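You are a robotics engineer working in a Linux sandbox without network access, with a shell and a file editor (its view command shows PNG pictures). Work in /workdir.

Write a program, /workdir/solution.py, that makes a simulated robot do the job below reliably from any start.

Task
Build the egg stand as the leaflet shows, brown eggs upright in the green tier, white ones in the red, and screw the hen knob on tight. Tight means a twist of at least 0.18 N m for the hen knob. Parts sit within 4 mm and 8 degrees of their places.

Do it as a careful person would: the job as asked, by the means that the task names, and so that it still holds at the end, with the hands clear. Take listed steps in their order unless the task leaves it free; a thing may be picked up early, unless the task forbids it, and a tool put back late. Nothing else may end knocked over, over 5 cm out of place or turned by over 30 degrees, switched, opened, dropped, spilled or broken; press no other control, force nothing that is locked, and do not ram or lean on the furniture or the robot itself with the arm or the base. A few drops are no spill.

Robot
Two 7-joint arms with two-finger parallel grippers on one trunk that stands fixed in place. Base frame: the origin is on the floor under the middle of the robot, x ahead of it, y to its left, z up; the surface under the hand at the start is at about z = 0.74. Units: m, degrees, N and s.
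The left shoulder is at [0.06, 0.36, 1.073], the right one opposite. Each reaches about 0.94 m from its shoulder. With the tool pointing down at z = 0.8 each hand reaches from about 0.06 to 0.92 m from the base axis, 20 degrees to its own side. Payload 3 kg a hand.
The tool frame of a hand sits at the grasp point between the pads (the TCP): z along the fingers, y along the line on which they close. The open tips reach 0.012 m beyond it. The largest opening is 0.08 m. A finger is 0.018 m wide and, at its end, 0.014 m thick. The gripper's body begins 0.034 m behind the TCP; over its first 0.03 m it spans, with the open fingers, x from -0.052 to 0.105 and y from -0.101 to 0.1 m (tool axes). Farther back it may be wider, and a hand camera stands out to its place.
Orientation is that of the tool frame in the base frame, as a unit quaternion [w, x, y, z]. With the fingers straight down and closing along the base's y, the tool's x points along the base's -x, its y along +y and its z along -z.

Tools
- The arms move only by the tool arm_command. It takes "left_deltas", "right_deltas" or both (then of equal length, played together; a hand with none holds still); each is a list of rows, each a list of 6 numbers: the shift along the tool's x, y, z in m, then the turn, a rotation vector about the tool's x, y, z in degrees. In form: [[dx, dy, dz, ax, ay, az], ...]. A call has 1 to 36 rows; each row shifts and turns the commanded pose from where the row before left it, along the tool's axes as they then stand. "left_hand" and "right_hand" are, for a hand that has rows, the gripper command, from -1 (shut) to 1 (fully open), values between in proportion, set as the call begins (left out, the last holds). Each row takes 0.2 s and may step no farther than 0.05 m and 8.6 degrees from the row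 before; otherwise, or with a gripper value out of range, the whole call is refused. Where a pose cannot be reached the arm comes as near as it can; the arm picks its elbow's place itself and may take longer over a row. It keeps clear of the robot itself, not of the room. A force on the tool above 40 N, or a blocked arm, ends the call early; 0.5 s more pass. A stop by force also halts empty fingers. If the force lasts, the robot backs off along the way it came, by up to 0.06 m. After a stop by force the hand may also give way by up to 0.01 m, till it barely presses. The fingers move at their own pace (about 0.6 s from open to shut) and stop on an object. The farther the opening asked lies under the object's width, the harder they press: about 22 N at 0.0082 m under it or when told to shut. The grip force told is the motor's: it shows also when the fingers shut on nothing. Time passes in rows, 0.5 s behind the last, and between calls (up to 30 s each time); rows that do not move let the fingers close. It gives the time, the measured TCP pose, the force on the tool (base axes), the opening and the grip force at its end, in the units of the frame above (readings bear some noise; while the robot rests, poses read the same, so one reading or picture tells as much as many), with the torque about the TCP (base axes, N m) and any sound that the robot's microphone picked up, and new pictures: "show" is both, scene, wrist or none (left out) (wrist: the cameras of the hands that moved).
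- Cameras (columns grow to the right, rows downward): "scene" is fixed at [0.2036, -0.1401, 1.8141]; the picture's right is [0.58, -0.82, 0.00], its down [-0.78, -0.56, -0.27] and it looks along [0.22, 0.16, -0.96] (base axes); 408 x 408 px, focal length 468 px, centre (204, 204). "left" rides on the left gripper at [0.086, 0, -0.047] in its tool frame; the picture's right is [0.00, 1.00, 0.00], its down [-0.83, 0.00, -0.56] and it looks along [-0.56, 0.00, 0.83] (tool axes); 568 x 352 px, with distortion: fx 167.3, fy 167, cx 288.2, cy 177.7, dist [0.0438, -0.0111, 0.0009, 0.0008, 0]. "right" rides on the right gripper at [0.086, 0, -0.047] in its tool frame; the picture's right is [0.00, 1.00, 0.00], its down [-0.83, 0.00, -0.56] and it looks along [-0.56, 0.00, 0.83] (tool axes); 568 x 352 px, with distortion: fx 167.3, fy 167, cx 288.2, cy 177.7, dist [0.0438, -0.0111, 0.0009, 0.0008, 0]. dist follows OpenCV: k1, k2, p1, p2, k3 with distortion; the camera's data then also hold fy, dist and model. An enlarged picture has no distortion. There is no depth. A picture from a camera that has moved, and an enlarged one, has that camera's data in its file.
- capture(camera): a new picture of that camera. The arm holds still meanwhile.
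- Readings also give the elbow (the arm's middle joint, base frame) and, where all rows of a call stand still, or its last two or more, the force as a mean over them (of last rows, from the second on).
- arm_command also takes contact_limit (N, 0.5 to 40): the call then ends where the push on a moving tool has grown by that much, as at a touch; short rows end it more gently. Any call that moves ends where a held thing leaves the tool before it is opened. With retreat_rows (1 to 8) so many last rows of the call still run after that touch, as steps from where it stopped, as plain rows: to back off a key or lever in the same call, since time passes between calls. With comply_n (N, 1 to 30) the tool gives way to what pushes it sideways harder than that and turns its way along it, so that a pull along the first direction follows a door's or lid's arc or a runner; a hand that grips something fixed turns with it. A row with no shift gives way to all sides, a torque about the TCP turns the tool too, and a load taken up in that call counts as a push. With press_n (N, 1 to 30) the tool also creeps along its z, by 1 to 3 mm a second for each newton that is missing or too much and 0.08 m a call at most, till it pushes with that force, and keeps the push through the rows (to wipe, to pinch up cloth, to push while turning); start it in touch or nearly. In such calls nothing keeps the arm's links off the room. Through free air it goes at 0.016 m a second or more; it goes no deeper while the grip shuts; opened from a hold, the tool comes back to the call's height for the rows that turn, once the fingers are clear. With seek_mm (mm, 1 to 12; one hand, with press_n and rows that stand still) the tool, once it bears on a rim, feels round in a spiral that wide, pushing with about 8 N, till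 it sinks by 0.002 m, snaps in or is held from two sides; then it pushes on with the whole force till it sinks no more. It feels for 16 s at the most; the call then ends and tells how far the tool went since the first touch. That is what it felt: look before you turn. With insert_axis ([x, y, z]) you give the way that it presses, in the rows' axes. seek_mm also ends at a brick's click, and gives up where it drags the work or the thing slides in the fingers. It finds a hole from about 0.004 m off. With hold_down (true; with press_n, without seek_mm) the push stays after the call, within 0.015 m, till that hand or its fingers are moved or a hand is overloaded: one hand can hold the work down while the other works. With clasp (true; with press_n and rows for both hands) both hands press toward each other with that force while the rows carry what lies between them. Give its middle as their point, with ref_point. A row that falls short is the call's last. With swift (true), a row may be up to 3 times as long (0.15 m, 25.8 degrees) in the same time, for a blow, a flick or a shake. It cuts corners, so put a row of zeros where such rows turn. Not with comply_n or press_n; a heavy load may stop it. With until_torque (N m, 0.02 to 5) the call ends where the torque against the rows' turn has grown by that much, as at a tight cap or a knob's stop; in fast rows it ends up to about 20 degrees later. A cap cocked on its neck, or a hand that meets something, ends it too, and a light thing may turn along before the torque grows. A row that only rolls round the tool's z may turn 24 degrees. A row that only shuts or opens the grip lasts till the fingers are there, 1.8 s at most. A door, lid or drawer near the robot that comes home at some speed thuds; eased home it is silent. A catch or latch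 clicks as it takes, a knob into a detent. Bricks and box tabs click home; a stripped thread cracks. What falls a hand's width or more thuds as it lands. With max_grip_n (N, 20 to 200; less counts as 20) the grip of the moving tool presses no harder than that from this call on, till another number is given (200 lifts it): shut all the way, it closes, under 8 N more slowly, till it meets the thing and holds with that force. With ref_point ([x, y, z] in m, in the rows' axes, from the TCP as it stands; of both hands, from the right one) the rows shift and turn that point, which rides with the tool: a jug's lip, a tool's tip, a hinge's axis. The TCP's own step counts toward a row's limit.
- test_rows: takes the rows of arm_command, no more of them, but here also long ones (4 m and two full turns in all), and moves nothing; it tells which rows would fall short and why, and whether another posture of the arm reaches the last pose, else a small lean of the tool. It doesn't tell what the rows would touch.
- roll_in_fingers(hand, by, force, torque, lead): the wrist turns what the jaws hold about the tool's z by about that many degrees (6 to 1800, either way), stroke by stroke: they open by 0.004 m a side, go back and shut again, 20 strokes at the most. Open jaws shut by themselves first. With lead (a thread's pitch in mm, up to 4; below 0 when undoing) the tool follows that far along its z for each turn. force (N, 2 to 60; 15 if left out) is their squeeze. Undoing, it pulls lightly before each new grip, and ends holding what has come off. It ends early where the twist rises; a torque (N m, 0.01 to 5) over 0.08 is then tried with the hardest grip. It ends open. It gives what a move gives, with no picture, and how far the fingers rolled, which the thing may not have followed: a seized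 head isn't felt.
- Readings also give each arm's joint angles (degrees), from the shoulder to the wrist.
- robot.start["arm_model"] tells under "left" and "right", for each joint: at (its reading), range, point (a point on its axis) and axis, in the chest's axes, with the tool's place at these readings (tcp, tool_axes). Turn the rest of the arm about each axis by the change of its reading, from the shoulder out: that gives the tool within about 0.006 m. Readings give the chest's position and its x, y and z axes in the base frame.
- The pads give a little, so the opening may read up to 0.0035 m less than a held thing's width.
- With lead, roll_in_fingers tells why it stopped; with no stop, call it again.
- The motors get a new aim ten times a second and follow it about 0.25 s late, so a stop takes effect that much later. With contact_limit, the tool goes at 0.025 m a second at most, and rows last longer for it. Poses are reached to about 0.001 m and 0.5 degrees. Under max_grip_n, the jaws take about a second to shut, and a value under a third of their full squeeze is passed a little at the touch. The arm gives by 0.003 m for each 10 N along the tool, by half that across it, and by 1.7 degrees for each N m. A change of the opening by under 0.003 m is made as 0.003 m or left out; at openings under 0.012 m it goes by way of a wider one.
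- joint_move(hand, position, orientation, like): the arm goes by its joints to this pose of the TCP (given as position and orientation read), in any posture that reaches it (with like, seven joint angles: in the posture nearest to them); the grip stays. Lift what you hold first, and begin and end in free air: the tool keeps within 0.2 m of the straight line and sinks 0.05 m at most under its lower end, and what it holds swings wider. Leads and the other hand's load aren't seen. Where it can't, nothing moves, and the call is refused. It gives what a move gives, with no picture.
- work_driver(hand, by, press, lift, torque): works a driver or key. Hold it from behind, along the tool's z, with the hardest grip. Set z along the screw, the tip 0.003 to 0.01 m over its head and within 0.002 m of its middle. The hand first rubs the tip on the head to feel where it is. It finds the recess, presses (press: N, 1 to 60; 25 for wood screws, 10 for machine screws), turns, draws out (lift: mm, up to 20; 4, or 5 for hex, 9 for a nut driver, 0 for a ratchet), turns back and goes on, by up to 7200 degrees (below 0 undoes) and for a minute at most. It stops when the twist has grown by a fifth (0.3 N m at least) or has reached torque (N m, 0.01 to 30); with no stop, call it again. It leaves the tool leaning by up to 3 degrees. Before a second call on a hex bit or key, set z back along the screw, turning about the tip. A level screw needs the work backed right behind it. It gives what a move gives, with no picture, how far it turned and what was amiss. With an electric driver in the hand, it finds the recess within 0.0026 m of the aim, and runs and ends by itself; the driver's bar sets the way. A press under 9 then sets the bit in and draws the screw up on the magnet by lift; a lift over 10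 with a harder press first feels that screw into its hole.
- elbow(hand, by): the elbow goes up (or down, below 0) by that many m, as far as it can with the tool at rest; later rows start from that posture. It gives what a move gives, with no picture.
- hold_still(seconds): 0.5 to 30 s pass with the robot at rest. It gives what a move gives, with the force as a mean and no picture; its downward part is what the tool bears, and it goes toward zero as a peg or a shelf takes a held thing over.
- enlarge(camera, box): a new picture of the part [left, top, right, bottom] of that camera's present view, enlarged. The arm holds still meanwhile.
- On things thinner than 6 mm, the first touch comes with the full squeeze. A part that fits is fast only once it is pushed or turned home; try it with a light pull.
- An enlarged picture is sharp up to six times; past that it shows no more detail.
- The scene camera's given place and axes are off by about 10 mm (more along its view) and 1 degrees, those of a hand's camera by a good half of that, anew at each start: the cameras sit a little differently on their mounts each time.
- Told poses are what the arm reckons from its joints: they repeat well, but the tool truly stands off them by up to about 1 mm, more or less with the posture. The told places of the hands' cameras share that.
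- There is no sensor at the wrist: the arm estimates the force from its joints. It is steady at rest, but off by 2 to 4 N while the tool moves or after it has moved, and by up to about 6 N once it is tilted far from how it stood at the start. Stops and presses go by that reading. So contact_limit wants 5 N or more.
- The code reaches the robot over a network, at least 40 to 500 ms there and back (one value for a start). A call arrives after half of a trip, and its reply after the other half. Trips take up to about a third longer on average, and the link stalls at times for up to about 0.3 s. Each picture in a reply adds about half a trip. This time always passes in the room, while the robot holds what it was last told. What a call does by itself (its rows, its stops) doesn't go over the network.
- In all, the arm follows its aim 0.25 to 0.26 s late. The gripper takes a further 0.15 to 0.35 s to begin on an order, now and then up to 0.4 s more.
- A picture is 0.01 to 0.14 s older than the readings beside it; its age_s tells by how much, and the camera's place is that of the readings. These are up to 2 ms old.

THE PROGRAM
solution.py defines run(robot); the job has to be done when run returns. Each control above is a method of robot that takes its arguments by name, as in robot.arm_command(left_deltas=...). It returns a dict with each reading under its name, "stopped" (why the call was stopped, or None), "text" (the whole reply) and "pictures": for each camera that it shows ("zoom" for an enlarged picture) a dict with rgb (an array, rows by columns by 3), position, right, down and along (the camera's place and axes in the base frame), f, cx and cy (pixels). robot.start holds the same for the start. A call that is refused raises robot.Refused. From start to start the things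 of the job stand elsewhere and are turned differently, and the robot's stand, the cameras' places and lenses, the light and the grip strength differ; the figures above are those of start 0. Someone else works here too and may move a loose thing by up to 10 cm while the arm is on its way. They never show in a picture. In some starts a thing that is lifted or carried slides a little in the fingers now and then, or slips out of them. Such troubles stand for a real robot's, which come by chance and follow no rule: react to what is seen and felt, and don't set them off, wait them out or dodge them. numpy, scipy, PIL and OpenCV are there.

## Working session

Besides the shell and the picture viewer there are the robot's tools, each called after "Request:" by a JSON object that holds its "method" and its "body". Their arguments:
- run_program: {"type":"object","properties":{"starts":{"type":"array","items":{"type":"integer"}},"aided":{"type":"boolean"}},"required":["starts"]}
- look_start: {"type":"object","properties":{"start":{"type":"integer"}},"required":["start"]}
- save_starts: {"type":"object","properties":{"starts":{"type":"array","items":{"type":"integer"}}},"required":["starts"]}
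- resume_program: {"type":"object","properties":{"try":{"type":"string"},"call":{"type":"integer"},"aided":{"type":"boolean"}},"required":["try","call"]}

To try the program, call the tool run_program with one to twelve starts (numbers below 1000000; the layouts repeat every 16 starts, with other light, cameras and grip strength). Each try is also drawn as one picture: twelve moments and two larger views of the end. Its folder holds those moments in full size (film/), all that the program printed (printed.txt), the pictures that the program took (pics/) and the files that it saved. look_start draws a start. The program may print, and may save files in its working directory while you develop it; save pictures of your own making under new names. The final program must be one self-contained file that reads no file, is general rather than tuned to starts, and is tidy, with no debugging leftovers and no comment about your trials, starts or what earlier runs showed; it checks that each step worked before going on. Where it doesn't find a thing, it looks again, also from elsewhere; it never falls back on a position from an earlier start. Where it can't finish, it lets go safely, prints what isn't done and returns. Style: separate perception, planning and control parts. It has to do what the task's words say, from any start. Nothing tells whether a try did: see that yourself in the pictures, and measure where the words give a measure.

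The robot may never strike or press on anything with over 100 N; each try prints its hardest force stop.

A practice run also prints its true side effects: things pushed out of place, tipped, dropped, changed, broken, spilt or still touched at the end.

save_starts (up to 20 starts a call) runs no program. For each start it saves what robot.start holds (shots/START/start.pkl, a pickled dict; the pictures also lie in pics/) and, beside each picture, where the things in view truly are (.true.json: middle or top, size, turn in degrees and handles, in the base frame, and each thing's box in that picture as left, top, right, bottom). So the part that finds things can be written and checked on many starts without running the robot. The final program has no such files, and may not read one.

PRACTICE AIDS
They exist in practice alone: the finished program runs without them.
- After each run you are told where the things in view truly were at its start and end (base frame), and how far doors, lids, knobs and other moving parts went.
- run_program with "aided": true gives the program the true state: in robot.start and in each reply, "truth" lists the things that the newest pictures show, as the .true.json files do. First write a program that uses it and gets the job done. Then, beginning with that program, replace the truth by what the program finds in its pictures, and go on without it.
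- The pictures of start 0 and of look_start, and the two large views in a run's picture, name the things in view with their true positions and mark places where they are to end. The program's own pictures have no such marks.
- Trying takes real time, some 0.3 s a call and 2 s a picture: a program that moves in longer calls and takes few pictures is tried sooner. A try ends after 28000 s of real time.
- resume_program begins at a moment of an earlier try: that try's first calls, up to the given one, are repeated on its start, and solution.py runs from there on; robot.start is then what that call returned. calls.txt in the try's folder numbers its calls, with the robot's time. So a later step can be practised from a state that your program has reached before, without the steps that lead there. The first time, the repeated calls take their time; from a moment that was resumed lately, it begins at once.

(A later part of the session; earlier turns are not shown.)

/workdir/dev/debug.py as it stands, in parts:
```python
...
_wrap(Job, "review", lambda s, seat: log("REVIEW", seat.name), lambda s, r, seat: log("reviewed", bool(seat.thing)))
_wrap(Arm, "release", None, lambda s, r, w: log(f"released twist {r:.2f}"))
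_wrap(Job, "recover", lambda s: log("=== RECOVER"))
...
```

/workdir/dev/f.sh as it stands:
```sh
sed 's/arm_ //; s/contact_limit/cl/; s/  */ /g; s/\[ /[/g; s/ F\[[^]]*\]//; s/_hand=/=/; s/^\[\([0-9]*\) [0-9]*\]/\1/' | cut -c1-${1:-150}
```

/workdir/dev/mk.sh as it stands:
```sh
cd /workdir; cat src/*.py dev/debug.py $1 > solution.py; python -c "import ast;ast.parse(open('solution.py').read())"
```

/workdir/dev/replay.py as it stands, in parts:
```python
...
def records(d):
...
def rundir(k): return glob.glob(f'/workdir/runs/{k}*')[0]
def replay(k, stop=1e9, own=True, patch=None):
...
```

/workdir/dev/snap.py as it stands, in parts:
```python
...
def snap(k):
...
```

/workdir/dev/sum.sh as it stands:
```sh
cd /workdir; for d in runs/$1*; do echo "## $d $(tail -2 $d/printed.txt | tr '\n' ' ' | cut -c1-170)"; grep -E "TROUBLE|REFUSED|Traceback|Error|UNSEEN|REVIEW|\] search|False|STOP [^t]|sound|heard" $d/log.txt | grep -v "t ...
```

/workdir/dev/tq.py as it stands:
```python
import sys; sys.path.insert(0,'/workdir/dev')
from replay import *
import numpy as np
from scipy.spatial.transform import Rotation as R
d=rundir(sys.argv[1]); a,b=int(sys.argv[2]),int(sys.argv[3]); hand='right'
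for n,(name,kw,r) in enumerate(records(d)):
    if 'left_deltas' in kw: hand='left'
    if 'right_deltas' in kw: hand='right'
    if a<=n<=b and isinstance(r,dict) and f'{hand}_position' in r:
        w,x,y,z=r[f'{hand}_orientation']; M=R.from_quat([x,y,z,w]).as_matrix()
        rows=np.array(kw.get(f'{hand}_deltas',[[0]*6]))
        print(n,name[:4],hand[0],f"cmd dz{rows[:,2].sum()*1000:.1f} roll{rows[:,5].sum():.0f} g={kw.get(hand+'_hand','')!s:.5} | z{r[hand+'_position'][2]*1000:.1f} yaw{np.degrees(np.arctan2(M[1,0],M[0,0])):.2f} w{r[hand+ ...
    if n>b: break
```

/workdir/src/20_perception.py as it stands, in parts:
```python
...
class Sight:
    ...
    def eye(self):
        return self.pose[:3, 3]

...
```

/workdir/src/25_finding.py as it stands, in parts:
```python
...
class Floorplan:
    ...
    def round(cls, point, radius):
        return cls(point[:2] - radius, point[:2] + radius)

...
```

Request:
{"method": "run_program", "body": {"starts": [52,61,55,56], "aided": true}}

```text
start 52: the program ran to its end; ended at 1146 s after 492 calls; force stops 0; side effects: none; picture: runs/020_start52/film.png
truly, at the start (base frame, m): egg stand foot middle [0.482, 0.145, 0.827], turned 138.0 degrees; short collar middle [0.301, 0.298, 0.754], turned -74.0 degrees; large egg tier middle [0.54, 0.4, 0.761], turned -45.0 degrees; breakfast egg middle [0.365, -0.04, 0.781], turned -90.0 degrees; breakfast egg middle [0.435, -0.153, 0.781], turned -90.0 degrees; breakfast egg middle [0.343, 0.047, 0.777], turned 10.0 degrees; breakfast egg middle [0.692, -0.059, 0.76], turned -103.0 degrees; long collar middle [0.664, -0.004, 0.754], turned -84.0 degrees; small egg tier middle [0.385, 0.4, 0.761], turned -90.0 degrees; breakfast egg middle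 [0.365, -0.115, 0.781], turned -90.0 degrees; breakfast egg middle [0.435, -0.078, 0.781], turned -90.0 degrees; breakfast egg middle [0.616, 0.059, 0.777], turned 4.0 degrees; breakfast egg middle [0.65, -0.159, 0.768], turned 91.0 degrees; short collar middle [0.329, 0.22, 0.758], turned 85.0 degrees; hen knob middle [0.442, -0.023, 0.762], turned -110.0 degrees; egg stand leaflet middle [0.796, 0.183, 0.873], turned -89.0 degrees
truly, at the end (base frame, m): egg stand foot middle [0.482, 0.145, 0.827], turned 138.0 degrees; short collar middle [0.482, 0.145, 0.776], turned 179.0 degrees; large egg tier middle [0.482, 0.145, 0.797], turned -40.0 degrees; breakfast egg middle [0.433, 0.186, 0.809], turned -86.0 degrees; breakfast egg middle [0.441, 0.096, 0.809], turned -37.0 degrees; breakfast egg middle [0.531, 0.104, 0.809], turned -102.0 degrees; breakfast egg middle [0.524, 0.194, 0.809], turned -107.0 degrees; long collar middle [0.677, 0.071, 0.755], turned 36.0 degrees; small egg tier middle [0.385, 0.4, 0.761], turned -90.0 degrees; breakfast egg middle [0.365, -0.115, 0.781], turned -90.0 degrees; breakfast egg middle [0.36, -0.191, 0.777], turned -128.0 degrees; breakfast egg middle [0.616, 0.059, 0.777], turned 4.0 degrees; breakfast egg middle [0.65, -0.159, 0.768], turned 91.0 degrees; short collar middle [0.329, 0.22, 0.758], turned 85.0 degrees; hen knob middle [0.539, 0.51, 0.762], turned 122.0 degrees
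Trying again: the right hand was stopped: out of reach.
Trying again: the right hand was stopped: out of reach.
Trying again: the part is not where it was.
Trying again: no long collar is found that a hand can take.
Trying again: no long collar is found that a hand can take.
Trying again: no long collar is found that a hand can take.
Trying again: no long collar is found that a hand can take.
Trying again: no long collar is found that a hand can take.
Trying again: no long collar is found that a hand can take.
Not done: long collar, red tier, white egg, white egg, white egg, white egg, upper short collar, hen knob, tightening the hen knob
calls 492 clock 1146 real 1387 cpu 449

start 61: the program ran to its end; ended at 1640 s after 768 calls; force stops 0; side effects: none; picture: runs/020_start61/film.png
truly, at the start (base frame, m): egg stand foot middle [0.66, 0.24, 0.827], turned -90.0 degrees; short collar middle [0.488, 0.359, 0.758], turned 6.0 degrees; large egg tier middle [0.69, 0.5, 0.761], turned -45.0 degrees; breakfast egg middle [0.515, 0.06, 0.781], turned -90.0 degrees; breakfast egg middle [0.585, -0.052, 0.781], turned -90.0 degrees; breakfast egg middle [0.655, -0.015, 0.781], turned -90.0 degrees; breakfast egg middle [0.725, 0.023, 0.781], turned -90.0 degrees; long collar middle [0.759, 0.34, 0.769], turned -17.0 degrees; small egg tier middle [0.535, 0.5, 0.761], turned -90.0 degrees; breakfast egg middle [0.478, 0.143, 0.777], turned -5.0 degrees; breakfast egg middle [0.585, 0.023, 0.781], turned -90.0 degrees; breakfast egg middle [0.58, 0.124, 0.777], turned -126.0 degrees; breakfast egg middle [0.801, 0.006, 0.768], turned -82.0 degrees; short collar middle [0.493, 0.203, 0.758], turned -84.0 degrees; hen knob middle [0.79,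 0.141, 0.758], turned -17.0 degrees; egg stand parts board middle [0.62, 0.26, 0.751], turned -90.0 degrees
truly, at the end (base frame, m): egg stand foot middle [0.662, 0.233, 0.827], turned -106.0 degrees; short collar middle [0.662, 0.234, 0.882], turned -54.0 degrees; large egg tier middle [0.662, 0.233, 0.797], turned -106.0 degrees; breakfast egg middle [0.679, 0.295, 0.809], turned -51.0 degrees; breakfast egg middle [0.645, 0.171, 0.808], turned -76.0 degrees; breakfast egg middle [0.601, 0.25, 0.808], turned 134.0 degrees; breakfast egg middle [0.724, 0.216, 0.808], turned -107.0 degrees; long collar middle [0.662, 0.234, 0.829], turned 32.0 degrees; small egg tier middle [0.662, 0.233, 0.861], turned 165.0 degrees; breakfast egg middle [0.615, 0.206, 0.872], turned 30.0 degrees; breakfast egg middle [0.635, 0.28, 0.872], turned -90.0 degrees; breakfast egg middle [0.709, 0.261, 0.872], turned -60.0 degrees; breakfast egg middle [0.689, 0.187, 0.872], turned 30.0 degrees; short collar middle [0.662, 0.233, 0.776], turned -39.0 degrees; hen knob middle [0.662, 0.233, 0.92], turned 134.0 degrees
Trying again: the left hand was stopped: stopped in row 4 (left hand): the held thing left the tool; the commanded pose is now the measured one.
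Trying again: the left hand was stopped: stopped in row 5 (left hand): the held thing left the tool; the commanded pose is now the measured one.
Trying again: the stand is not where it was.
Trying again: no brown egg is found that a hand can take.
Trying again: no brown egg is found that a hand can take.
Trying again: no brown egg is found that a hand can take.
Trying again: no brown egg is found that a hand can take.
Trying again: no brown egg is found that a hand can take.
Trying again: no brown egg is found that a hand can take.
Not done: brown egg, white egg, white egg
calls 768 clock 1640 real 2979 cpu 1323

start 55: the program ran to its end; ended at 1818 s after 735 calls; force stops 0; side effects: none; picture: runs/020_start55/film.png
truly, at the start (base frame, m): egg stand foot middle [0.631, 0.185, 0.827], turned -19.0 degrees; short collar middle [0.412, 0.239, 0.758], turned 89.0 degrees; large egg tier middle [0.64, 0.45, 0.761], turned -45.0 degrees; breakfast egg middle [0.509, 0.083, 0.777], turned 89.0 degrees; breakfast egg middle [0.535, -0.103, 0.781], turned -90.0 degrees; breakfast egg middle [0.605, -0.065, 0.781], turned -90.0 degrees; breakfast egg middle [0.675, -0.028, 0.781], turned -90.0 degrees; long collar middle [0.762, 0.113, 0.763], turned -89.0 degrees; small egg tier middle [0.485, 0.45, 0.761], turned -90.0 degrees; breakfast egg middle [0.424, -0.154, 0.777], turned -60.0 degrees; breakfast egg middle [0.535, -0.028, 0.781], turned -90.0 degrees; breakfast egg middle [0.675, 0.045, 0.777], turned 38.0 degrees; breakfast egg middle [0.773, -0.043, 0.768], turned -30.0 degrees; short collar middle [0.587, 0.296, 0.758], turned -92.0 degrees; hen knob middle [0.48, 0.15, 0.762], turned 26.0 degrees; teal t-shirt middle [0.759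, -0.339, 0.775], its own corners (two of the hem, then the upper outer ends) [[0.783, -0.399, 0.741], [0.736, -0.349, 0.741], [0.77, -0.233, 0.741], [0.798, -0.315, 0.741]], the middle of its top edge [0.78, -0.323, 0.817], 17% lying open
truly, at the end (base frame, m): egg stand foot middle [0.629, 0.182, 0.827], turned -47.0 degrees; short collar middle [0.628, 0.181, 0.882], turned 47.0 degrees; large egg tier middle [0.63, 0.182, 0.797], turned -47.0 degrees; breakfast egg middle [0.671, 0.136, 0.809], turned 85.0 degrees; breakfast egg middle [0.583, 0.138, 0.809], turned -108.0 degrees; breakfast egg middle [0.677, 0.225, 0.809], turned -53.0 degrees; breakfast egg middle [0.586, 0.228, 0.808], turned -76.0 degrees; long collar middle [0.629, 0.182, 0.829], turned 29.0 degrees; small egg tier middle [0.629, 0.181, 0.861], turned 133.0 degrees; breakfast egg middle [0.627, 0.127, 0.873], turned -60.0 degrees; breakfast egg middle [0.575, 0.183, 0.873], turned -164.0 degrees; breakfast egg middle [0.683, 0.179, 0.873], turned -94.0 degrees; breakfast egg middle [0.631, 0.235, 0.873], turned -127.0 degrees; short collar middle [0.63, 0.181, 0.776], turned -140.0 degrees; hen knob middle [0.629, 0.181, 0.92], turned 116.0 degrees
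The egg stand is built and the hen knob is tight.
calls 735 clock 1818 real 2133 cpu 250

start 56: the program ran to its end; ended at 3328 s after 1302 calls; force stops 0; side effects: none; picture: runs/020_start56/film.png
truly, at the start (base frame, m): egg stand foot middle [0.56, 0.29, 0.827], turned -90.0 degrees; short collar middle [0.354, 0.277, 0.756], turned 142.0 degrees; large egg tier middle [0.59, 0.55, 0.761], turned -45.0 degrees; breakfast egg middle [0.642, 0.151, 0.777], turned 138.0 degrees; breakfast egg middle [0.414, -0.039, 0.777], turned -5.0 degrees; breakfast egg middle [0.555, 0.035, 0.781], turned -90.0 degrees; breakfast egg middle [0.674, 0.35, 0.777], turned -173.0 degrees; long collar middle [0.58, 0.41, 0.769], turned -90.0 degrees; small egg tier middle [0.435, 0.55, 0.761], turned -90.0 degrees; breakfast egg middle [0.374, 0.204, 0.777], turned -86.0 degrees; breakfast egg middle [0.485, 0.073, 0.781], turned -90.0 degrees; breakfast egg middle [0.468, 0.182, 0.777], turned 99.0 degrees; breakfast egg middle [0.625, -0.002, 0.781], turned -90.0 degrees; short collar middle [0.419, 0.38, 0.758], turned -128.0 degrees; hen knob middle [0.456, 0.263, 0.762], turned -112.0 degrees; teal t-shirt middle [0.709, -0.239, 0.775], its own corners (two of the hem, then the upper outer ends) [[0.733, -0.299, 0.741], [0.686, -0.248, 0.741], [0.72, -0.133, 0.741], [0.748, -0.214, 0.741]], the middle of its top edge [0.73, -0.223, 0.817], 17% lying open
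truly, at the end (base frame, m): egg stand foot middle [0.561, 0.276, 0.827], turned -132.0 degrees; short collar middle [0.56, 0.276, 0.776], turned 18.0 degrees; large egg tier middle [0.561, 0.276, 0.797], turned -134.0 degrees; breakfast egg middle [0.514, 0.32, 0.808], turned 16.0 degrees; breakfast egg middle [0.517, 0.23, 0.808], turned -13.0 degrees; breakfast egg middle [0.605, 0.323, 0.808], turned 167.0 degrees; breakfast egg middle [0.607, 0.232, 0.808], turned 106.0 degrees; long collar middle [0.561, 0.276, 0.829], turned 124.0 degrees; small egg tier middle [0.561, 0.276, 0.861], turned 138.0 degrees; breakfast egg middle [0.509, 0.275, 0.872], turned -143.0 degrees; breakfast egg middle [0.559, 0.331, 0.873], turned -82.0 degrees; breakfast egg middle [0.615, 0.279, 0.872], turned -88.0 degrees; breakfast egg middle [0.565, 0.225, 0.872], turned -117.0 degrees; short collar middle [0.561, 0.275, 0.882], turned 95.0 degrees; hen knob middle [0.561, 0.276, 0.92], turned 143.0 degrees
Trying again: the hen is not between the fingers.
Trying again: the stand is not where it was.
Trying again: no white egg is found that a hand can take.
Trying again: the stand is not where it was.
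Trying again: no white egg is found that a hand can take.
Trying again: no brown egg is found that a hand can take.
Trying again: no brown egg is found that a hand can take.
Trying again: the stand is not where it was.
Trying again: no brown egg is found that a hand can take.
Not done: brown egg, brown egg, white egg, white egg, white egg, white egg, tightening the hen knob
calls 1302 clock 3327 real 4744 cpu 1982
```

```bash
cd /workdir; for s in 55 61 56; do echo "## $s"; grep -E "TIGHTEN|released|tight|TROUBLE" runs/020_start$s/log.txt | awk '/TIGHTEN/{f=1} f' | sed 's/released twist //; s/^\[\([0-9]*\) [0-9]*\]/\1:/' | cut -c1-50 | head -60 | tr '\n' ' '; echo; done
```

```text
## 55
518: === TIGHTEN 526: 0.13 531: 0.00 534: 0.07 538: 0.05 542: 0.01 546: 0.00 550: 0.03 554: 0.04 558: 0.06 562: 0.06 566: -0.01 571: 0.05 574: 0.04 579: 0.23 583: 0.42 609: tight True 628: 0.00 648: 0.00 675: 0.00 699: 0.00 723: 0.00 
## 61
611: === TIGHTEN 619: -0.04 623: -0.05 627: 0.18 631: -0.01 635: 0.06 639: 0.00 643: 0.13 647: 0.03 651: 0.02 655: 0.05 659: 0.08 664: 0.40 680: !!! TROUBLE the stand is not where it was 700: !!! TROUBLE no brown egg is found that a hand 718: !!! TROUBLE no brown egg is found that a hand 730: !!! TROUBLE no brown egg is found that a hand 742: !!! TROUBLE no brown egg is found that a hand 755: !!! TROUBLE no brown egg is found that a hand 767: !!! TROUBLE no brown egg is found that a hand 
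## 56
473: === TIGHTEN 484: 0.00 487: 0.13 491: 0.03 495: 0.04 499: -0.01 503: -0.06 507: -0.01 511: 0.07 515: 0.04 519: 0.08 523: -0.07 527: 0.07 532: 0.10 536: 0.04 537: !!! TROUBLE the hen is not between the finger 553: !!! TROUBLE the stand is not where it was 685: !!! TROUBLE no white egg is found that a hand 697: !!! TROUBLE the stand is not where it was 850: !!! TROUBLE no white egg is found that a hand 1009: !!! TROUBLE no brown egg is found that a han 1160: !!! TROUBLE no brown egg is found that a han 1172: !!! TROUBLE the stand is not where it was 1300: !!! TROUBLE no brown egg is found that a han 
```

```bash
cd /workdir; bash dev/sum.sh 020_start52 130 24; bash dev/sum.sh 020_start61 130 16; bash dev/sum.sh 020_start55 130 16
```

```text
## runs/020_start52 Not done: long collar, red tier, white egg, white egg, white egg, white egg, upper short collar, hen knob, tightening the hen knob calls 492 clock 1146 real 1387 cpu 449 
34 search
144 REFUSED joint_move it found no way there; nothing moved
145 !!! TROUBLE the right hand was stopped: out of reach
146 !!! TROUBLE the right hand was stopped: out of reach
169 r right=0.12 [482.3 143.3 875.1] w44.9 Tz0.14 heard: thud
297 seated? brown egg False off[0.3 0.2 0.8] egg:b [435 188 812] t5.7 s0.88 ERR[1.4 0.6 1.6] tt4
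297 REVIEW brown egg
337 confirm False long_collar:b [665 -4 756] t89.8 s0.83 ERR[-8.8 -44.6 0.7] tt90
337 !!! TROUBLE the part is not where it was
346 !!! TROUBLE no long collar is found that a hand can take
351 REVIEW long collar
355 reviewed False
355 search
359 !!! TROUBLE no long collar is found that a hand can take
363 REVIEW long collar
367 reviewed False
367 search
389 !!! TROUBLE no long collar is found that a hand can take
395 REVIEW long collar
399 reviewed False
399 search
423 !!! TROUBLE no long collar is found that a hand can take
430 REVIEW long collar
434 reviewed False
[319 645] released twist -0.02
## runs/020_start61 Not done: brown egg, white egg, white egg calls 768 clock 1640 real 2979 cpu 1323 
34 search
126 search
224 l [520. 70. 900.8] w29.4 Tz0.04 STOP the held thing left the tool; the commanded pose is now the measured 
224 !!! TROUBLE the left hand was stopped: stopped in row 4 (left hand): the held thing left the tool; the commanded pose is now t
232 REVIEW brown egg
236 reviewed False
236 search
544 l [689.4 594.1 829.9] w16.8 Tz0.11 STOP the held thing left the tool; the commanded pose is now the measured 
544 !!! TROUBLE the left hand was stopped: stopped in row 5 (left hand): the held thing left the tool; the commanded pose is now t
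552 REVIEW hen knob
558 reviewed False
558 search
579 search
672 stand False s0.42 ERR[-2. 7.6 0.7] tt0 dyaw17.0 | tier t0.3 tw-0.3 | tier t0.6 tw0.9
676 stand False s0.42 ERR[-2. 7.6 0.7] tt0 dyaw17.0 | tier t0.3 tw-0.3 | tier t0.6 tw0.9
680 stand False s0.44 ERR[-2. 7.6 0.7] tt0 dyaw17.0 | tier t0.3 tw-0.3 | tier t0.6 tw0.9
[664 1308] released twist 0.40
## runs/020_start55 The egg stand is built and the hen knob is tight. calls 735 clock 1818 real 2133 cpu 250 
34 search
80 search
304 seated? brown egg False off[0.4 0.4 -0.6] egg:b [653 246 810] t7.1 s0.72 ERR[0.1 -0.1 0.6] tt1
304 REVIEW brown egg
460 search
485 search
591 stand False s0.33 ERR[1.8 2.8 1. ] tt0 dyaw27.5 | tier t0.3 tw0.6 | tier t0.4 tw0.7
599 seated? white egg False off[4.3 -2.9 0.2] egg:w [580 180 874] t52.8 s0.72 ERR[0.9 0. 2.4] tt45
599 seated? white egg False off[4.5 -4.1 -1.3] egg:w [636 231 873] t48.1 s0.81 ERR[0.7 0.2 0.9] tt48
599 REVIEW white egg
605 seated? white egg False off[4. -2.7 -0.9] egg:w [580 180 873] t45.6 s0.79 ERR[0.6 0.2 1.3] tt45
605 reviewed False
605 REVIEW white egg
609 seated? white egg False off[3.9 -3.8 -1.5] egg:w [635 231 873] t46.3 s0.78 ERR[0.1 0.4 0.7] tt48
609 reviewed False
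676 search
[723 1793] released twist 0.00
```

```bash
cd /workdir; python dev/tq.py 020_start55 563 585; echo; python dev/tq.py 020_start61 655 665; echo; python dev/tq.py 020_start56 524 538; grep -n "heard" runs/020_start5[56]/log.txt runs/020_start61/log.txt | cut -c1-170
```

```text
563 arm_ l cmd dz-0.8 roll-180 g= | z923.5 yaw161.70 w60.1 Fz-0.2 Tz-0.19 
564 arm_ l cmd dz0.0 roll0 g=-1.0 | z922.9 yaw161.36 w25.1 Fz-0.8 Tz-0.26 
565 arm_ l cmd dz0.6 roll180 g= | z927.1 yaw-18.76 w25.1 Fz5.0 Tz-0.26 
566 arm_ l cmd dz0.0 roll0 g=0.5 | z927.1 yaw-18.89 w60.1 Fz-0.4 Tz-0.25 
567 arm_ l cmd dz3.9 roll-180 g= | z919.6 yaw161.70 w60.1 Fz-1.1 Tz-0.07 
568 arm_ l cmd dz0.0 roll0 g=-1.0 | z919.9 yaw160.89 w25.4 Fz-0.1 Tz-0.30 
569 arm_ l cmd dz0.6 roll180 g= | z918.3 yaw109.95 w25.1 Fz0.0 Tz-0.17 STOP
570 arm_ l cmd dz0.0 roll10 g= | z918.6 yaw99.98 w25.1 Fz-1.0 Tz-0.08 
571 arm_ l cmd dz0.0 roll0 g=0.5 | z918.3 yaw99.98 w60.1 Fz-1.0 Tz-0.13 
572 arm_ l cmd dz0.0 roll0 g=-1.0 | z918.4 yaw99.98 w25.1 Fz-0.7 Tz-0.14 
573 arm_ l cmd dz0.4 roll118 g= | z922.8 yaw-19.00 w25.1 Fz6.2 Tz-0.02 
574 arm_ l cmd dz0.0 roll0 g=0.5 | z922.8 yaw-19.00 w60.1 Fz0.0 Tz-0.06 
575 arm_ l cmd dz-0.4 roll-180 g= | z919.2 yaw161.70 w60.1 Fz-1.3 Tz-0.27 
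576 arm_ l cmd dz0.0 roll0 g=-1.0 | z920.0 yaw160.89 w25.4 Fz0.4 Tz-0.23 
577 arm_ l cmd dz0.6 roll180 g= | z918.3 yaw118.15 w25.4 Fz-0.5 Tz-0.25 STOP
578 arm_ l cmd dz0.0 roll10 g= | z918.3 yaw109.12 w25.4 Fz-1.4 Tz0.11 
579 arm_ l cmd dz0.0 roll0 g=0.5 | z918.3 yaw108.97 w60.4 Fz-1.4 Tz-0.12 
580 arm_ l cmd dz0.0 roll0 g=-1.0 | z918.4 yaw108.97 w25.4 Fz-1.7 Tz-0.14 
581 arm_ l cmd dz0.4 roll127 g= | z918.1 yaw108.65 w25.4 Fz-2.0 Tz-0.30 STOP
582 arm_ l cmd dz0.0 roll10 g= | z918.0 yaw99.17 w25.7 Fz-2.0 Tz0.16 
583 arm_ l cmd dz0.0 roll0 g=0.5 | z918.2 yaw98.76 w59.7 Fz-1.7 Tz-0.26 
584 arm_ l cmd dz-60.0 roll0 g= | z978.2 yaw98.76 w59.7 Fz-1.9 Tz-0.23 
585 arm_ l cmd dz0.0 roll0 g=1.0 | z978.1 yaw98.76 w79.9 Fz-1.6 Tz-0.23 

655 arm_ l cmd dz0.0 roll0 g=0.5 | z922.6 yaw-14.01 w60.2 Fz1.0 Tz0.03 
656 arm_ l cmd dz-0.3 roll-180 g= | z923.5 yaw165.99 w60.2 Fz0.1 Tz0.03 
657 arm_ l cmd dz0.0 roll0 g=-1.0 | z924.0 yaw166.22 w25.2 Fz0.3 Tz0.01 
658 arm_ l cmd dz0.6 roll180 g= | z923.4 yaw-14.01 w25.2 Fz-0.1 Tz0.19 
659 arm_ l cmd dz0.0 roll0 g=0.5 | z923.1 yaw-14.01 w60.2 Fz0.0 Tz0.11 
660 arm_ l cmd dz0.2 roll-180 g= | z923.4 yaw166.45 w60.2 Fz0.5 Tz0.11 
661 arm_ l cmd dz0.0 roll0 g=-1.0 | z923.5 yaw166.11 w25.2 Fz0.4 Tz0.07 
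662 arm_ l cmd dz0.6 roll180 g= | z923.1 yaw130.20 w25.2 Fz0.9 Tz-0.13 STOP
663 arm_ l cmd dz0.0 roll10 g= | z923.3 yaw121.59 w25.5 Fz0.8 Tz0.47 
664 arm_ l cmd dz0.0 roll0 g=0.5 | z923.2 yaw121.43 w59.6 Fz0.8 Tz0.07 
665 arm_ l cmd dz-60.0 roll0 g= | z983.8 yaw120.57 w59.6 Fz-0.7 Tz0.02 

524 arm_ l cmd dz-1.1 roll-180 g= | z922.8 yaw-178.17 w60.5 Fz0.4 Tz0.05 
525 arm_ l cmd dz0.0 roll0 g=-1.0 | z923.7 yaw-178.51 w25.2 Fz1.5 Tz0.00 
526 arm_ l cmd dz0.6 roll180 g= | z921.6 yaw1.72 w25.2 Fz-0.1 Tz0.01 
527 arm_ l cmd dz0.0 roll0 g=0.5 | z921.4 yaw1.60 w60.5 Fz0.1 Tz-0.06 
528 arm_ l cmd dz-3.0 roll-180 g= | z925.7 yaw-178.17 w60.5 Fz-0.7 Tz-0.10 
529 arm_ l cmd dz0.0 roll0 g=-1.0 | z925.7 yaw-178.74 w30.2 Fz0.1 Tz-0.07 
530 arm_ l cmd dz0.6 roll180 g= | z926.8 yaw121.43 w29.2 Fz-3.4 Tz-0.01 STOP
531 arm_ l cmd dz0.0 roll10 g= | z926.7 yaw111.76 w29.2 Fz-3.0 Tz0.17 
532 arm_ l cmd dz0.0 roll0 g=0.5 | z927.2 yaw111.86 w60.1 Fz1.8 Tz0.07 
533 arm_ l cmd dz0.0 roll0 g=-1.0 | z927.4 yaw111.92 w26.6 Fz2.3 Tz0.11 
534 arm_ l cmd dz0.4 roll110 g= | z928.6 yaw53.75 w0.0 Fz-0.5 Tz0.05 STOP
535 arm_ l cmd dz0.0 roll10 g= | z929.0 yaw43.80 w0.0 Fz-0.7 Tz-0.03 
536 arm_ l cmd dz0.0 roll0 g=0.5 | z928.8 yaw43.58 w60.1 Fz0.8 Tz-0.07 
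537 arm_ l cmd dz0.0 roll0 g=-1.0 | z929.5 yaw44.05 w0.0 Fz2.0 Tz0.04 
538 arm_ l cmd dz-30.5 roll0 g= | z959.3 yaw43.43 w0.0 Fz0.1 Tz0.06 
runs/020_start56/log.txt:27:[105 274]       arm_ r right_hand=0.12 [558.4 287.4 881.6] w44.6 F[ 0.1 -3.2  0.6] Tz0.11  heard: thud
```

```bash
cd /workdir; cat > dev/tq2.py <<'EOF'
import sys; sys.path.insert(0,'/workdir/dev')
from replay import *
import numpy as np
from scipy.spatial.transform import Rotation as R
np.set_printoptions(precision=1,suppress=True,linewidth=170)
d=rundir(sys.argv[1]); a,b=int(sys.argv[2]),int(sys.argv[3]); hand='right'; C=None
for n,(name,kw,r) in enumerate(records(d)):
    if 'left_deltas' in kw: hand='left'
    if 'right_deltas' in kw: hand='right'
    if a<=n<=b and isinstance(r,dict) and f'{hand}_position' in r:
        w,x,y,z=r[f'{hand}_orientation']; M=np.eye(4); M[:3,:3]=R.from_quat([x,y,z,w]).as_matrix(); M[:3,3]=r[hand+'_position']
        rows=np.array(kw.get(f'{hand}_deltas',[[0]*6]))
        if C is None or r['stopped']: C=M
        else:
            for row in rows:
                T=np.eye(4); T[:3,3]=row[:3]; T[:3,:3]=R.from_rotvec(np.radians(row[3:])).as_matrix(); C=C@T
        extra=[l for l in r['text'].splitlines() if not l.startswith(('left_','right_','chest','clock')) and 'allow a turn' not in l]
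        print(n,f"roll{rows[:,5].sum():.0f} g{kw.get(hand+'_hand','')!s:.4}",'meas-cmd',(M[:3,3]-C[:3,3])*1000,np.degrees(R.from_matrix(M[:3,:3]@C[:3,:3].T).as_rotvec()),'F',np.array(r[hand+'_wrist_force']),np.array(r[hand+'_joint angles']).round().astype(int),str(extra)[:110] if extra else '')
    if n>b: break
EOF
python dev/tq2.py 020_start55 549 568; echo;  python dev/tq2.py 018_start33 1633 1643; python dev/tq2.py 020_start56 520 530
```

```text
549 roll180 g meas-cmd [0. 0. 0.] [0. 0. 0.] F [-7.  -0.2 -0.4] [ -14   22   32  116  -16   46 -171] 
550 roll0 g0.5 meas-cmd [-1.1  0.3 -0.3] [-0.  -0.1  0. ] F [-1.2 -1.3 -0.4] [ -14   21   32  116  -15   46 -171] 
551 roll-180 g meas-cmd [2.6 0.2 0.4] [ 0.1 -0.4  0.1] F [-2.1 -0.2  0.1] [ 12  19   6 116  -3  45   0] 
552 roll0 g-1.0 meas-cmd [ 2.1 -0.   0.6] [-0.1 -0.5 -0.3] F [-2.6 -0.6  0.4] [ 12  19   6 116  -3  45   0] 
553 roll180 g meas-cmd [0.6 1.5 2.6] [ 0.2 -0.3 -0.2] F [-9.5  2.3  5.1] [ -14   22   33  116  -16   47 -171] 
554 roll0 g0.5 meas-cmd [-0.8  3.2  2.3] [-0.  -0.  -0.8] F [-2.6 -1.8 -1. ] [ -15   22   33  116  -16   47 -172] 
555 roll-180 g meas-cmd [2.2 0.2 2. ] [-0.1 -0.3  0.1] F [-1.9 -1.  -0.6] [ 12  19   6 116  -3  45   1] 
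556 roll0 g-1.0 meas-cmd [3.2 3.2 2. ] [ 0.  -0.5  0.1] F [0.6 5.  0.9] [ 11  19   6 116  -3  45   0] 
557 roll180 g meas-cmd [1.2 3.4 3.4] [ 0.  -0.5  0.1] F [-6.   4.   2.3] [ -15   22   33  116  -17   46 -170] 
558 roll0 g0.5 meas-cmd [1.7 3.3 3.7] [ 0.3 -0.4  0.1] F [-1.6 -1.5 -1.5] [ -14   22   33  116  -17   46 -170] 
559 roll-180 g meas-cmd [1.6 0.  2.4] [-0.  -0.2  0.2] F [-1.1 -1.2 -1.2] [ 11  19   6 116  -3  45   1] 
560 roll0 g-1.0 meas-cmd [3.3 4.  2.9] [-0.1 -0.5  0.2] F [ 0.3  4.4 -0.3] [ 11  19   6 116  -3  44   1] 
561 roll180 g meas-cmd [ 4.2 -0.1  3.1] [ 0.2 -0.5 -0.1] F [ 5.8 -2.7 -0.3] [ -15   23   34  115  -18   46 -170] 
562 roll0 g0.5 meas-cmd [3.9 0.3 2.9] [ 0.2 -0.5 -0.1] F [-0.9 -1.6 -1.1] [ -15   23   34  116  -18   46 -170] 
563 roll-180 g meas-cmd [1.7 0.6 2.8] [-0.1 -0.3  0.2] F [-2.3 -2.3 -0.2] [ 10  19   7 117  -3  44   1] 
564 roll0 g-1.0 meas-cmd [ 1.2 -1.2  2.2] [-0.1 -0.3 -0.1] F [-4.8 -5.3 -0.8] [ 10  19   7 117  -3  44   1] 
565 roll180 g meas-cmd [ 3.8 -1.9  7. ] [ 0.1 -0.7 -0.2] F [ 3.7 -6.1  5. ] [ -15   22   34  116  -17   46 -170] 
566 roll0 g0.5 meas-cmd [ 4.9 -3.2  7. ] [ 0.2 -1.  -0.4] F [-2.5 -1.  -0.4] [ -15   22   34  116  -18   46 -170] 
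567 roll-180 g meas-cmd [2.  0.3 3.4] [ 0.2 -0.   0.2] F [-2.  -1.5 -1.1] [ 10  19   7 117  -3  44   1] 
568 roll0 g-1.0 meas-cmd [ 0.5 -3.2  3.7] [-0.1 -0.3 -0.6] F [-4.2 -8.3 -0.1] [ 10  19   7 118  -3  44   0] 

1633 roll0 g-1.0 meas-cmd [0. 0. 0.] [0. 0. 0.] F [-1.8  1.1  4.4] [ 22  28   1 102   0  50  92] 
1634 roll0 g meas-cmd [0. 0. 0.] [0. 0. 0.] F [-1.7  1.   4.1] [ 22  28   1 102   0  50  92] 
1635 roll180 g meas-cmd [0.1 0.3 0. ] [ 0.3  0.  -0.3] F [-1.6  3.   3.6] [ -4  31  29 102 -19  52 -77] 
1636 roll0 g0.5 meas-cmd [ 0.  -0.6  1.5] [ 0.3  0.  -0.3] F [-1.4  1.1  2.2] [ -4  31  29 102 -19  52 -77] 
1637 roll-180 g meas-cmd [-0.2  0.2  1.1] [-0.3 -0.   0.3] F [-0.3 -1.6  2.7] [ 23  27  -1 102   1  50  91] 
1638 roll0 g-1.0 meas-cmd [-0.2 -0.1  1.1] [-0.3 -0.  -0.2] F [-0.6 -0.3  2.5] [ 23  27  -1 102   1  50  91] 
1639 roll0 g meas-cmd [-0.2 -0.1  1.1] [-0.3 -0.  -0.2] F [-0.4 -0.4  2.5] [ 23  27  -1 102   1  50  91] 
1640 roll180 g meas-cmd [0.3 0.5 1.2] [ 0.2  0.1 -0. ] F [-1.3  4.5  2.4] [ -4  31  29 101 -19  53 -77] 
1641 roll0 g0.5 meas-cmd [-0.1 -0.7  2.3] [ 0.2  0.1 -0.2] F [-1.  2.  3.] [ -4  31  29 101 -19  53 -77] 
1642 roll-180 g meas-cmd [ 0.  -0.6  2.2] [-0.   0.   0.3] F [-1.1  0.7  3.3] [ 23  28  -1 102   1  50  91] 
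1643 roll0 g-1.0 meas-cmd [-0.3 -0.6  2.2] [-0.  0. -0.] F [-0.9  0.6  3.2] [ 23  28  -1 102   1  50  91] 
520 roll-180 g meas-cmd [0. 0. 0.] [0. 0. 0.] F [1.1 0.8 0.3] [  6   6   2 136  -1  38  10] 
521 roll0 g-1.0 meas-cmd [0.2 1.7 0.2] [ 0.2  0.1 -0.2] F [-0.9  8.   1.1] [  6   6   2 135  -1  39  10] 
522 roll180 g meas-cmd [-0.7  1.7  2.6] [-0.3  0.2  0. ] F [-4.9  4.4  5.6] [  -6    6   13  136   -2   39 -169] 
523 roll0 g0.5 meas-cmd [-2.7  2.6  2. ] [-0.2  0.2 -0.1] F [ 0.7 -0.1  0.7] [  -6    6   13  136   -2   39 -170] 
524 roll-180 g meas-cmd [-0.  -0.7  0.4] [-0.1 -0.2  0.1] F [-0.2  1.8  0.4] [  5   6   3 136  -1  38  10] 
525 roll0 g-1.0 meas-cmd [0.4 2.4 1.3] [-0.1 -0.1 -0.2] F [0.2 8.  1.5] [  5   6   3 136  -1  39  10] 
526 roll180 g meas-cmd [ 1.1  1.  -0.2] [-0.2 -0.1 -0. ] F [ 3.3  2.7 -0.1] [  -6    6   14  135   -2   38 -168] 
527 roll0 g0.5 meas-cmd [ 1.6  1.4 -0.4] [-0.3 -0.  -0.1] F [ 0.  -0.3  0.1] [  -6    6   14  135   -2   38 -169] 
528 roll-180 g meas-cmd [ 0.2 -0.8  0.9] [-0.  -0.   0.1] F [ 0.5  1.4 -0.7] [  4   5   4 136  -1  39  10] 
529 roll0 g-1.0 meas-cmd [-0.5 -0.7  0.9] [-0.1  0.1 -0.5] F [-2.5  1.8  0.1] [  4   5   4 136  -1  39  10] 
530 roll180 g meas-cmd [0. 0. 0.] [0. 0. 0.] F [ 2.4  4.3 -3.4] [  1   5   7 136  -2  39 -50] ['stopped in row 7 (left hand): the torque grew by the amount asked; the commanded pose is now the measured on
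```

```bash
cd /workdir; cat > solution.py <<'EOF'
import numpy as np
def run(robot):
    def show(tag, r):
        w,x,y,z=r["left_orientation"]
        print(tag, r["left_position"], round(np.degrees(2*np.arctan2(x,y)),2))
    show("start", robot.arm_command(left_deltas=[[0,0,0.01,0,0,0]]))
    for d in (0.00004, 0.00007, 0.00014, 0.00034):
        robot.arm_command(left_deltas=[[0,0,d,0,0,0]]*36)
        show(f"dz {d*36*1000:.2f}", robot.arm_command(left_deltas=[[0,0,d,0,0,0]]*1+[[0]*6]*3))
    for a in (0.04, 0.14, 0.44):
        show(f"roll {a*36:.2f}", robot.arm_command(left_deltas=[[0,0,0,0,0,a]]*36))
    for k in range(3):
        show("screw +0.625", robot.arm_command(left_deltas=[[0,0,0.0000347,0,0,5]]*18))
        show("back 0", robot.arm_command(left_deltas=[[0,0,0,0,0,-10]]*9))
    for k in range(3):
        show("screw until +0.625", robot.arm_command(left_deltas=[[0,0,0.0000347,0,0,5]]*18, until_torque=1.0))
        show("back 0", robot.arm_command(left_deltas=[[0,0,0,0,0,-10]]*9))
EOF
```

```text
(no output)
```

Request:
{"method": "run_program", "body": {"starts": [0], "aided": true}}

```text
start 0: the program ran to its end; ended at 110 s after 24 calls; force stops 0; side effects: none; picture: runs/021_start0/film.png
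truly, at the start (base frame, m): egg stand foot middle [0.561, 0.136, 0.827], turned -111.0 degrees; short collar middle [0.35, 0.291, 0.758], turned 30.0 degrees; large egg tier middle [0.54, 0.4, 0.761], turned -45.0 degrees; breakfast egg middle [0.432, 0.13, 0.777], turned -3.0 degrees; breakfast egg middle [0.344, -0.182, 0.777], turned 35.0 degrees; breakfast egg middle [0.505, -0.115, 0.781], turned -90.0 degrees; breakfast egg middle [0.674, -0.102, 0.768], turned 100.0 degrees; long collar middle [0.53, 0.26, 0.769], turned -90.0 degrees; small egg tier middle [0.385, 0.4, 0.761], turned -90.0 degrees; breakfast egg middle [0.365, -0.115, 0.781], turned -90.0 degrees; breakfast egg middle [0.435, -0.077, 0.781], turned -90.0 degrees; breakfast egg middle [0.622, 0.0, 0.777], turned 116.0 degrees; breakfast egg middle [0.575, -0.152, 0.781], turned -90.0 degrees; short collar middle [0.311, 0.02, 0.758], turned 175.0 degrees; hen knob middle [0.393, 0.022, 0.762], turned 180.0 degrees; egg stand leaflet middle [0.801, 0.197, 0.873], turned -92.0 degrees
truly, at the end (base frame, m): egg stand foot middle [0.561, 0.136, 0.827], turned -111.0 degrees; short collar middle [0.35, 0.291, 0.758], turned 30.0 degrees; large egg tier middle [0.54, 0.4, 0.761], turned -45.0 degrees; breakfast egg middle [0.432, 0.13, 0.777], turned -3.0 degrees; breakfast egg middle [0.344, -0.182, 0.777], turned 35.0 degrees; breakfast egg middle [0.505, -0.115, 0.781], turned -90.0 degrees; breakfast egg middle [0.674, -0.102, 0.768], turned 100.0 degrees; long collar middle [0.53, 0.26, 0.769], turned -90.0 degrees; small egg tier middle [0.385, 0.4, 0.761], turned -90.0 degrees; breakfast egg middle [0.365, -0.115, 0.781], turned -90.0 degrees; breakfast egg middle [0.435, -0.077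, 0.781], turned -90.0 degrees; breakfast egg middle [0.622, 0.0, 0.777], turned 116.0 degrees; breakfast egg middle [0.575, -0.152, 0.781], turned -90.0 degrees; short collar middle [0.311, 0.02, 0.758], turned 175.0 degrees; hen knob middle [0.393, 0.022, 0.762], turned 180.0 degrees; egg stand leaflet middle [0.801, 0.197, 0.873], turned -92.0 degrees
start [0.6507, 0.2425, 1.0408] 0.0
dz 1.44 [0.6508, 0.2425, 1.0409] 0.0
dz 2.52 [0.6504, 0.2424, 1.037] 0.0
dz 5.04 [0.6506, 0.2424, 1.0339] 0.0
dz 12.24 [0.6507, 0.2428, 1.0226] 0.0
roll 1.44 [0.6507, 0.2428, 1.0227] 1.49
roll 5.04 [0.651, 0.2428, 1.0225] 6.54
roll 15.84 [0.6508, 0.2428, 1.0224] 22.26
screw +0.625 [0.6507, 0.2423, 1.0226] 112.33
back 0 [0.6508, 0.2425, 1.0227] 22.26
screw +0.625 [0.6506, 0.2419, 1.0227] 112.43
back 0 [0.6506, 0.2423, 1.023] 22.26
screw +0.625 [0.6507, 0.2424, 1.0224] 112.33
back 0 [0.6504, 0.2426, 1.0223] 22.26
screw until +0.625 [0.6505, 0.242, 1.0225] 112.59
back 0 [0.6507, 0.2429, 1.0224] 22.26
screw until +0.625 [0.6503, 0.2424, 1.0227] 112.33
back 0 [0.6505, 0.2429, 1.0226] 22.15
screw until +0.625 [0.6509, 0.2421, 1.0227] 112.43
back 0 [0.6509, 0.2424, 1.0229] 22.15
```

```bash
cd /workdir; bash dev/mk.sh; export OMP_NUM_THREADS=1; cat > dev/snapto.py <<'EOF'
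import sys; sys.path.insert(0,'/workdir/dev')
import snap, replay
k,stop=sys.argv[1],int(sys.argv[2])
orig=replay.replay
snap.replay=lambda k,patch: orig(k,stop,patch=patch)
snap.snap(k)
EOF
(python dev/snapto.py 020_start52 400 > /tmp/s1.txt 2>&1; python dev/snapto.py 020_start55 735 > /tmp/s3.txt 2>&1) &
(python dev/snapto.py 020_start61 684 > /tmp/s2.txt 2>&1; python dev/snapto.py 020_start56 560 > /tmp/s4.txt 2>&1) & 
grep -v "^\[[0-9 ]*\]      " runs/020_start52/log.txt | bash dev/f.sh 170 | awk '($1>=100 && $1<=152) || ($1>=325 && $1<=347)'; wait
```

```text
107 anew(0s) shove l c1.1 w0/0 L0>0 hen:w [442.9 -23.4 763.8] t89 -> [459.8 4.6 763.4] | hen:w [443 -23 764] t89.2 s0.80 ERR[0.9 -0.4 1.8] tt89
110 confirm True hen:w [443 -24 764] t89.4 s0.80 ERR[1.3 -0.8 1.8] tt89
115 === ADVANCE lower short collar
115 decide(2s) aside r c5.2 w40/49 L1>6 hen:w [435.6 5.2 763.8] t89 -> [366.5 262. 763.6]
121 anew(1s) aside l c6.5 w40/49 L6>0 hen:w [435.6 -1.1 763.9] t89 -> [515.7 495.3 763.6] | hen:w [436 -1 764] t89.5 s0.79 ERR[0.6 -0.1 1.9] tt89
125 confirm True hen:w [436 -1 764] t89.5 s0.79 ERR[1.1 0.1 1.9] tt89
133 in hand shift[0.1 0.2 0. ] turn0.6 hen:w [540 510 804] t89.8 s0.67 ERR[0. 0.7 2.2] tt90
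136 released twist 0.00
137 === ADVANCE lower short collar
137 decide(1s) to_seat r c2.6 w29/45 L11>16 short_collar:b [301.7 297.4 756. ] t27 -> [482.5 144.6 862.7]
143 anew(1s) to_seat r c2.6 w29/45 L27>0 short_collar:b [301.2 297.3 755.6] t27 -> [482.5 144.6 862.7] | short_collar:b [301 297 756] t26.8 s0.76 ERR[0.2 -0.7 1.6] tt27
144 REFUSED joint_move it found no way there; nothing moved
145 !!! TROUBLE the right hand was stopped: out of reach
145 === RECOVER
146 !!! TROUBLE the right hand was stopped: out of reach
146 === RECOVER
330 stand True s0.75 ERR[1.1 0. 1.5] tt0 dyaw2.4 | tier t0.3 tw-0.3
330 seated? brown egg True off[0.2 0.3 0.4] egg:b [434 186 811] t4.2 s0.87 ERR[1.2 0.4 2.1] tt2
330 seated? brown egg True off[0.5 0.2 0.2] egg:b [525 194 811] t3.4 s0.86 ERR[0.6 0.3 1.9] tt3
330 seated? brown egg True off[-0.6 0.7 -0. ] egg:b [441 97 811] t4.0 s0.84 ERR[0.5 0.6 1.7] tt6
330 === ADVANCE long collar
330 decide(9s) aside l c4.2 w29/45 L0>0 long_collar:b [665.1 -3.6 755.7] t90 -> [586.9 403.4 764.7]
334 anew(9s) aside l c4.2 w29/45 L0>0 long_collar:b [665.2 -3.6 755.7] t90 -> [586.9 403.4 764.7] | long_collar:b [665 -4 756] t89.8 s0.83 ERR[1.2 0.4 1.7] tt90
337 confirm False long_collar:b [665 -4 756] t89.8 s0.83 ERR[-8.8 -44.6 0.7] tt90
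337 !!! TROUBLE the part is not where it was
337 === RECOVER
342 stand True s0.83 ERR[0.7 0.7 1.5] tt0 dyaw2.4 | tier t0.2 tw-0.5
342 seated? brown egg True off[-0.1 0.1 -0.4] egg:b [532 105 810] t1.4 s0.88 ERR[0.6 0.6 1.3] tt0
342 seated? brown egg True off[0.3 0.1 0.6] egg:b [434 187 811] t4.1 s0.87 ERR[1.1 0.9 2.3] tt2
342 seated? brown egg True off[0.2 0.1 0.3] egg:b [524 195 811] t3.2 s0.86 ERR[0.1 0.8 2. ] tt3
342 seated? brown egg True off[-0.5 0.4 -0.4] egg:b [441 97 810] t4.7 s0.88 ERR[0. 1. 1.4] tt6
342 === ADVANCE long collar
342 decide(9s) aside l c4.2 w29/45 L0>0 long_collar:b [665.2 -3.6 755.7] t90 -> [586.9 403.4 764.7]
346 === ADVANCE long collar
346 decide(25s) None
346 !!! TROUBLE no long collar is found that a hand can take
346 === RECOVER
Still running in the background as job /tmp/bash_jobs.1000/8dbb0877f7d5 (pid 6318).
```

```bash
cd /workdir; python - <<'EOF'
import sys; sys.path.insert(0,'/workdir/dev')
from replay import *
import numpy as np
np.set_printoptions(precision=2,suppress=True,linewidth=170)
for n,(name,kw,r) in enumerate(records(rundir('020_start52'))):
    if 142<=n<=162:
        if isinstance(r,str): print(n,'REF',np.array(kw['position']),np.array(kw['like']).round())
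        elif 'right_position' in r: print(n,name,len(kw.get('right_deltas',[])),r['right_position'],r['right_joint angles'],[l[:260] for l in r['text'].splitlines() if not l.startswith(('left_','right_','chest','clock')) and 'allow a turn' not in l])
    if n>162: break
EOF
grep -v "^\[[0-9 ]*\]      " runs/020_start52/log.txt | bash dev/f.sh 170 | awk '($1>146 && $1<=170)'
```

```text
142 joint_move 0 [0.4602, 0.2958, 0.9599] [56.3, 48.4, 3.8, 61.8, -3.1, 69.7, -120.0] []
144 REF [0.3  0.3  0.82] [ 74.  43.   0.  95. -41.  41. -61.]
145 arm_command 10 [0.3174, 0.3001, 0.8351] [83.8, 44.0, -13.3, 93.4, -25.3, 39.9, -72.9] ['right hand out of reach, approached as far as the arm can: row 10 (row 10: the arm would meet the other arm; short by 0.024 m and 2.0 degrees)']
146 arm_command 7 [0.3178, 0.2999, 0.8706] [67.1, 39.9, 6.9, 92.7, -41.2, 48.0, -66.1] ['right hand out of reach, approached as far as the arm can: row 3 (row 3: the arm would meet the other arm; short by 0.018 m and 0.0 degrees)']
147 arm_command 5 [0.3185, 0.2994, 0.9596] [35.8, 43.5, 50.2, 89.9, -63.6, 69.5, -60.9] []
148 arm_command 1 [0.3188, 0.2993, 0.9796] [35.5, 42.0, 50.9, 89.3, -62.1, 70.8, -62.3] []
149 joint_move 0 [0.5686, 0.1432, 0.9797] [42.9, 34.8, 2.3, 81.9, -1.4, 63.5, -134.8] []
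150 arm_command 1 [0.5692, 0.1432, 0.9601] [42.8, 35.9, 2.5, 83.0, -1.7, 61.2, -134.5] []
152 joint_move 0 [0.4809, 0.0575, 0.9601] [48.4, 15.0, -3.8, 116.0, 1.3, 49.1, -46.0] []
154 joint_move 0 [0.2996, 0.138, 0.96] [64.4, 8.9, -0.1, 124.7, -0.1, 46.5, -25.6] []
156 joint_move 0 [0.4602, 0.2961, 0.9603] [57.2, 48.7, 2.3, 61.1, -1.9, 70.4, -120.6] []
158 joint_move 0 [0.3, 0.297, 0.8205] [71.4, 43.3, 1.3, 94.3, -30.2, 40.2, -85.0] []
160 arm_command 1 [0.2996, 0.2971, 0.8209] [71.5, 43.2, 1.3, 94.4, -30.2, 40.2, -85.0] []
161 arm_command 1 [0.2996, 0.2977, 0.8114] [71.5, 44.3, 1.1, 93.9, -30.5, 39.6, -84.6] []
162 arm_command 17 [0.2994, 0.2975, 0.7603] [71.9, 50.4, 0.3, 91.4, -32.1, 36.2, -82.4] []
153 stand True s0.81 ERR[0.5 -0.5 1.5] tt0 dyaw2.4
153 === ADVANCE lower short collar
153 decide(1s) to_seat r c2.6 w29/45 L27>0 short_collar:b [301.2 297.3 755.6] t27 -> [482.5 144.5 862.7]
157 anew(1s) to_seat r c2.6 w29/45 L19>8 short_collar:b [301.5 297.4 755.8] t27 -> [482.5 144.5 862.7] | short_collar:b [302 297 756] t27.0 s0.81 ERR[0.5 -0.6 1.8] tt27
159 confirm True short_collar:b [301 298 756] t27.0 s0.81 ERR[0.4 -0.5 1.8] tt27
166 in hand shift[-0. -0. -0.2] turn0.3 short_collar:b [482 144 927] t0.5 s0.60 ERR[0.8 -1. 1.1] tt1
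166 stand True s0.82 ERR[0.7 -1.2 1.5] tt0 dyaw2.4
169 released twist -0.02
```

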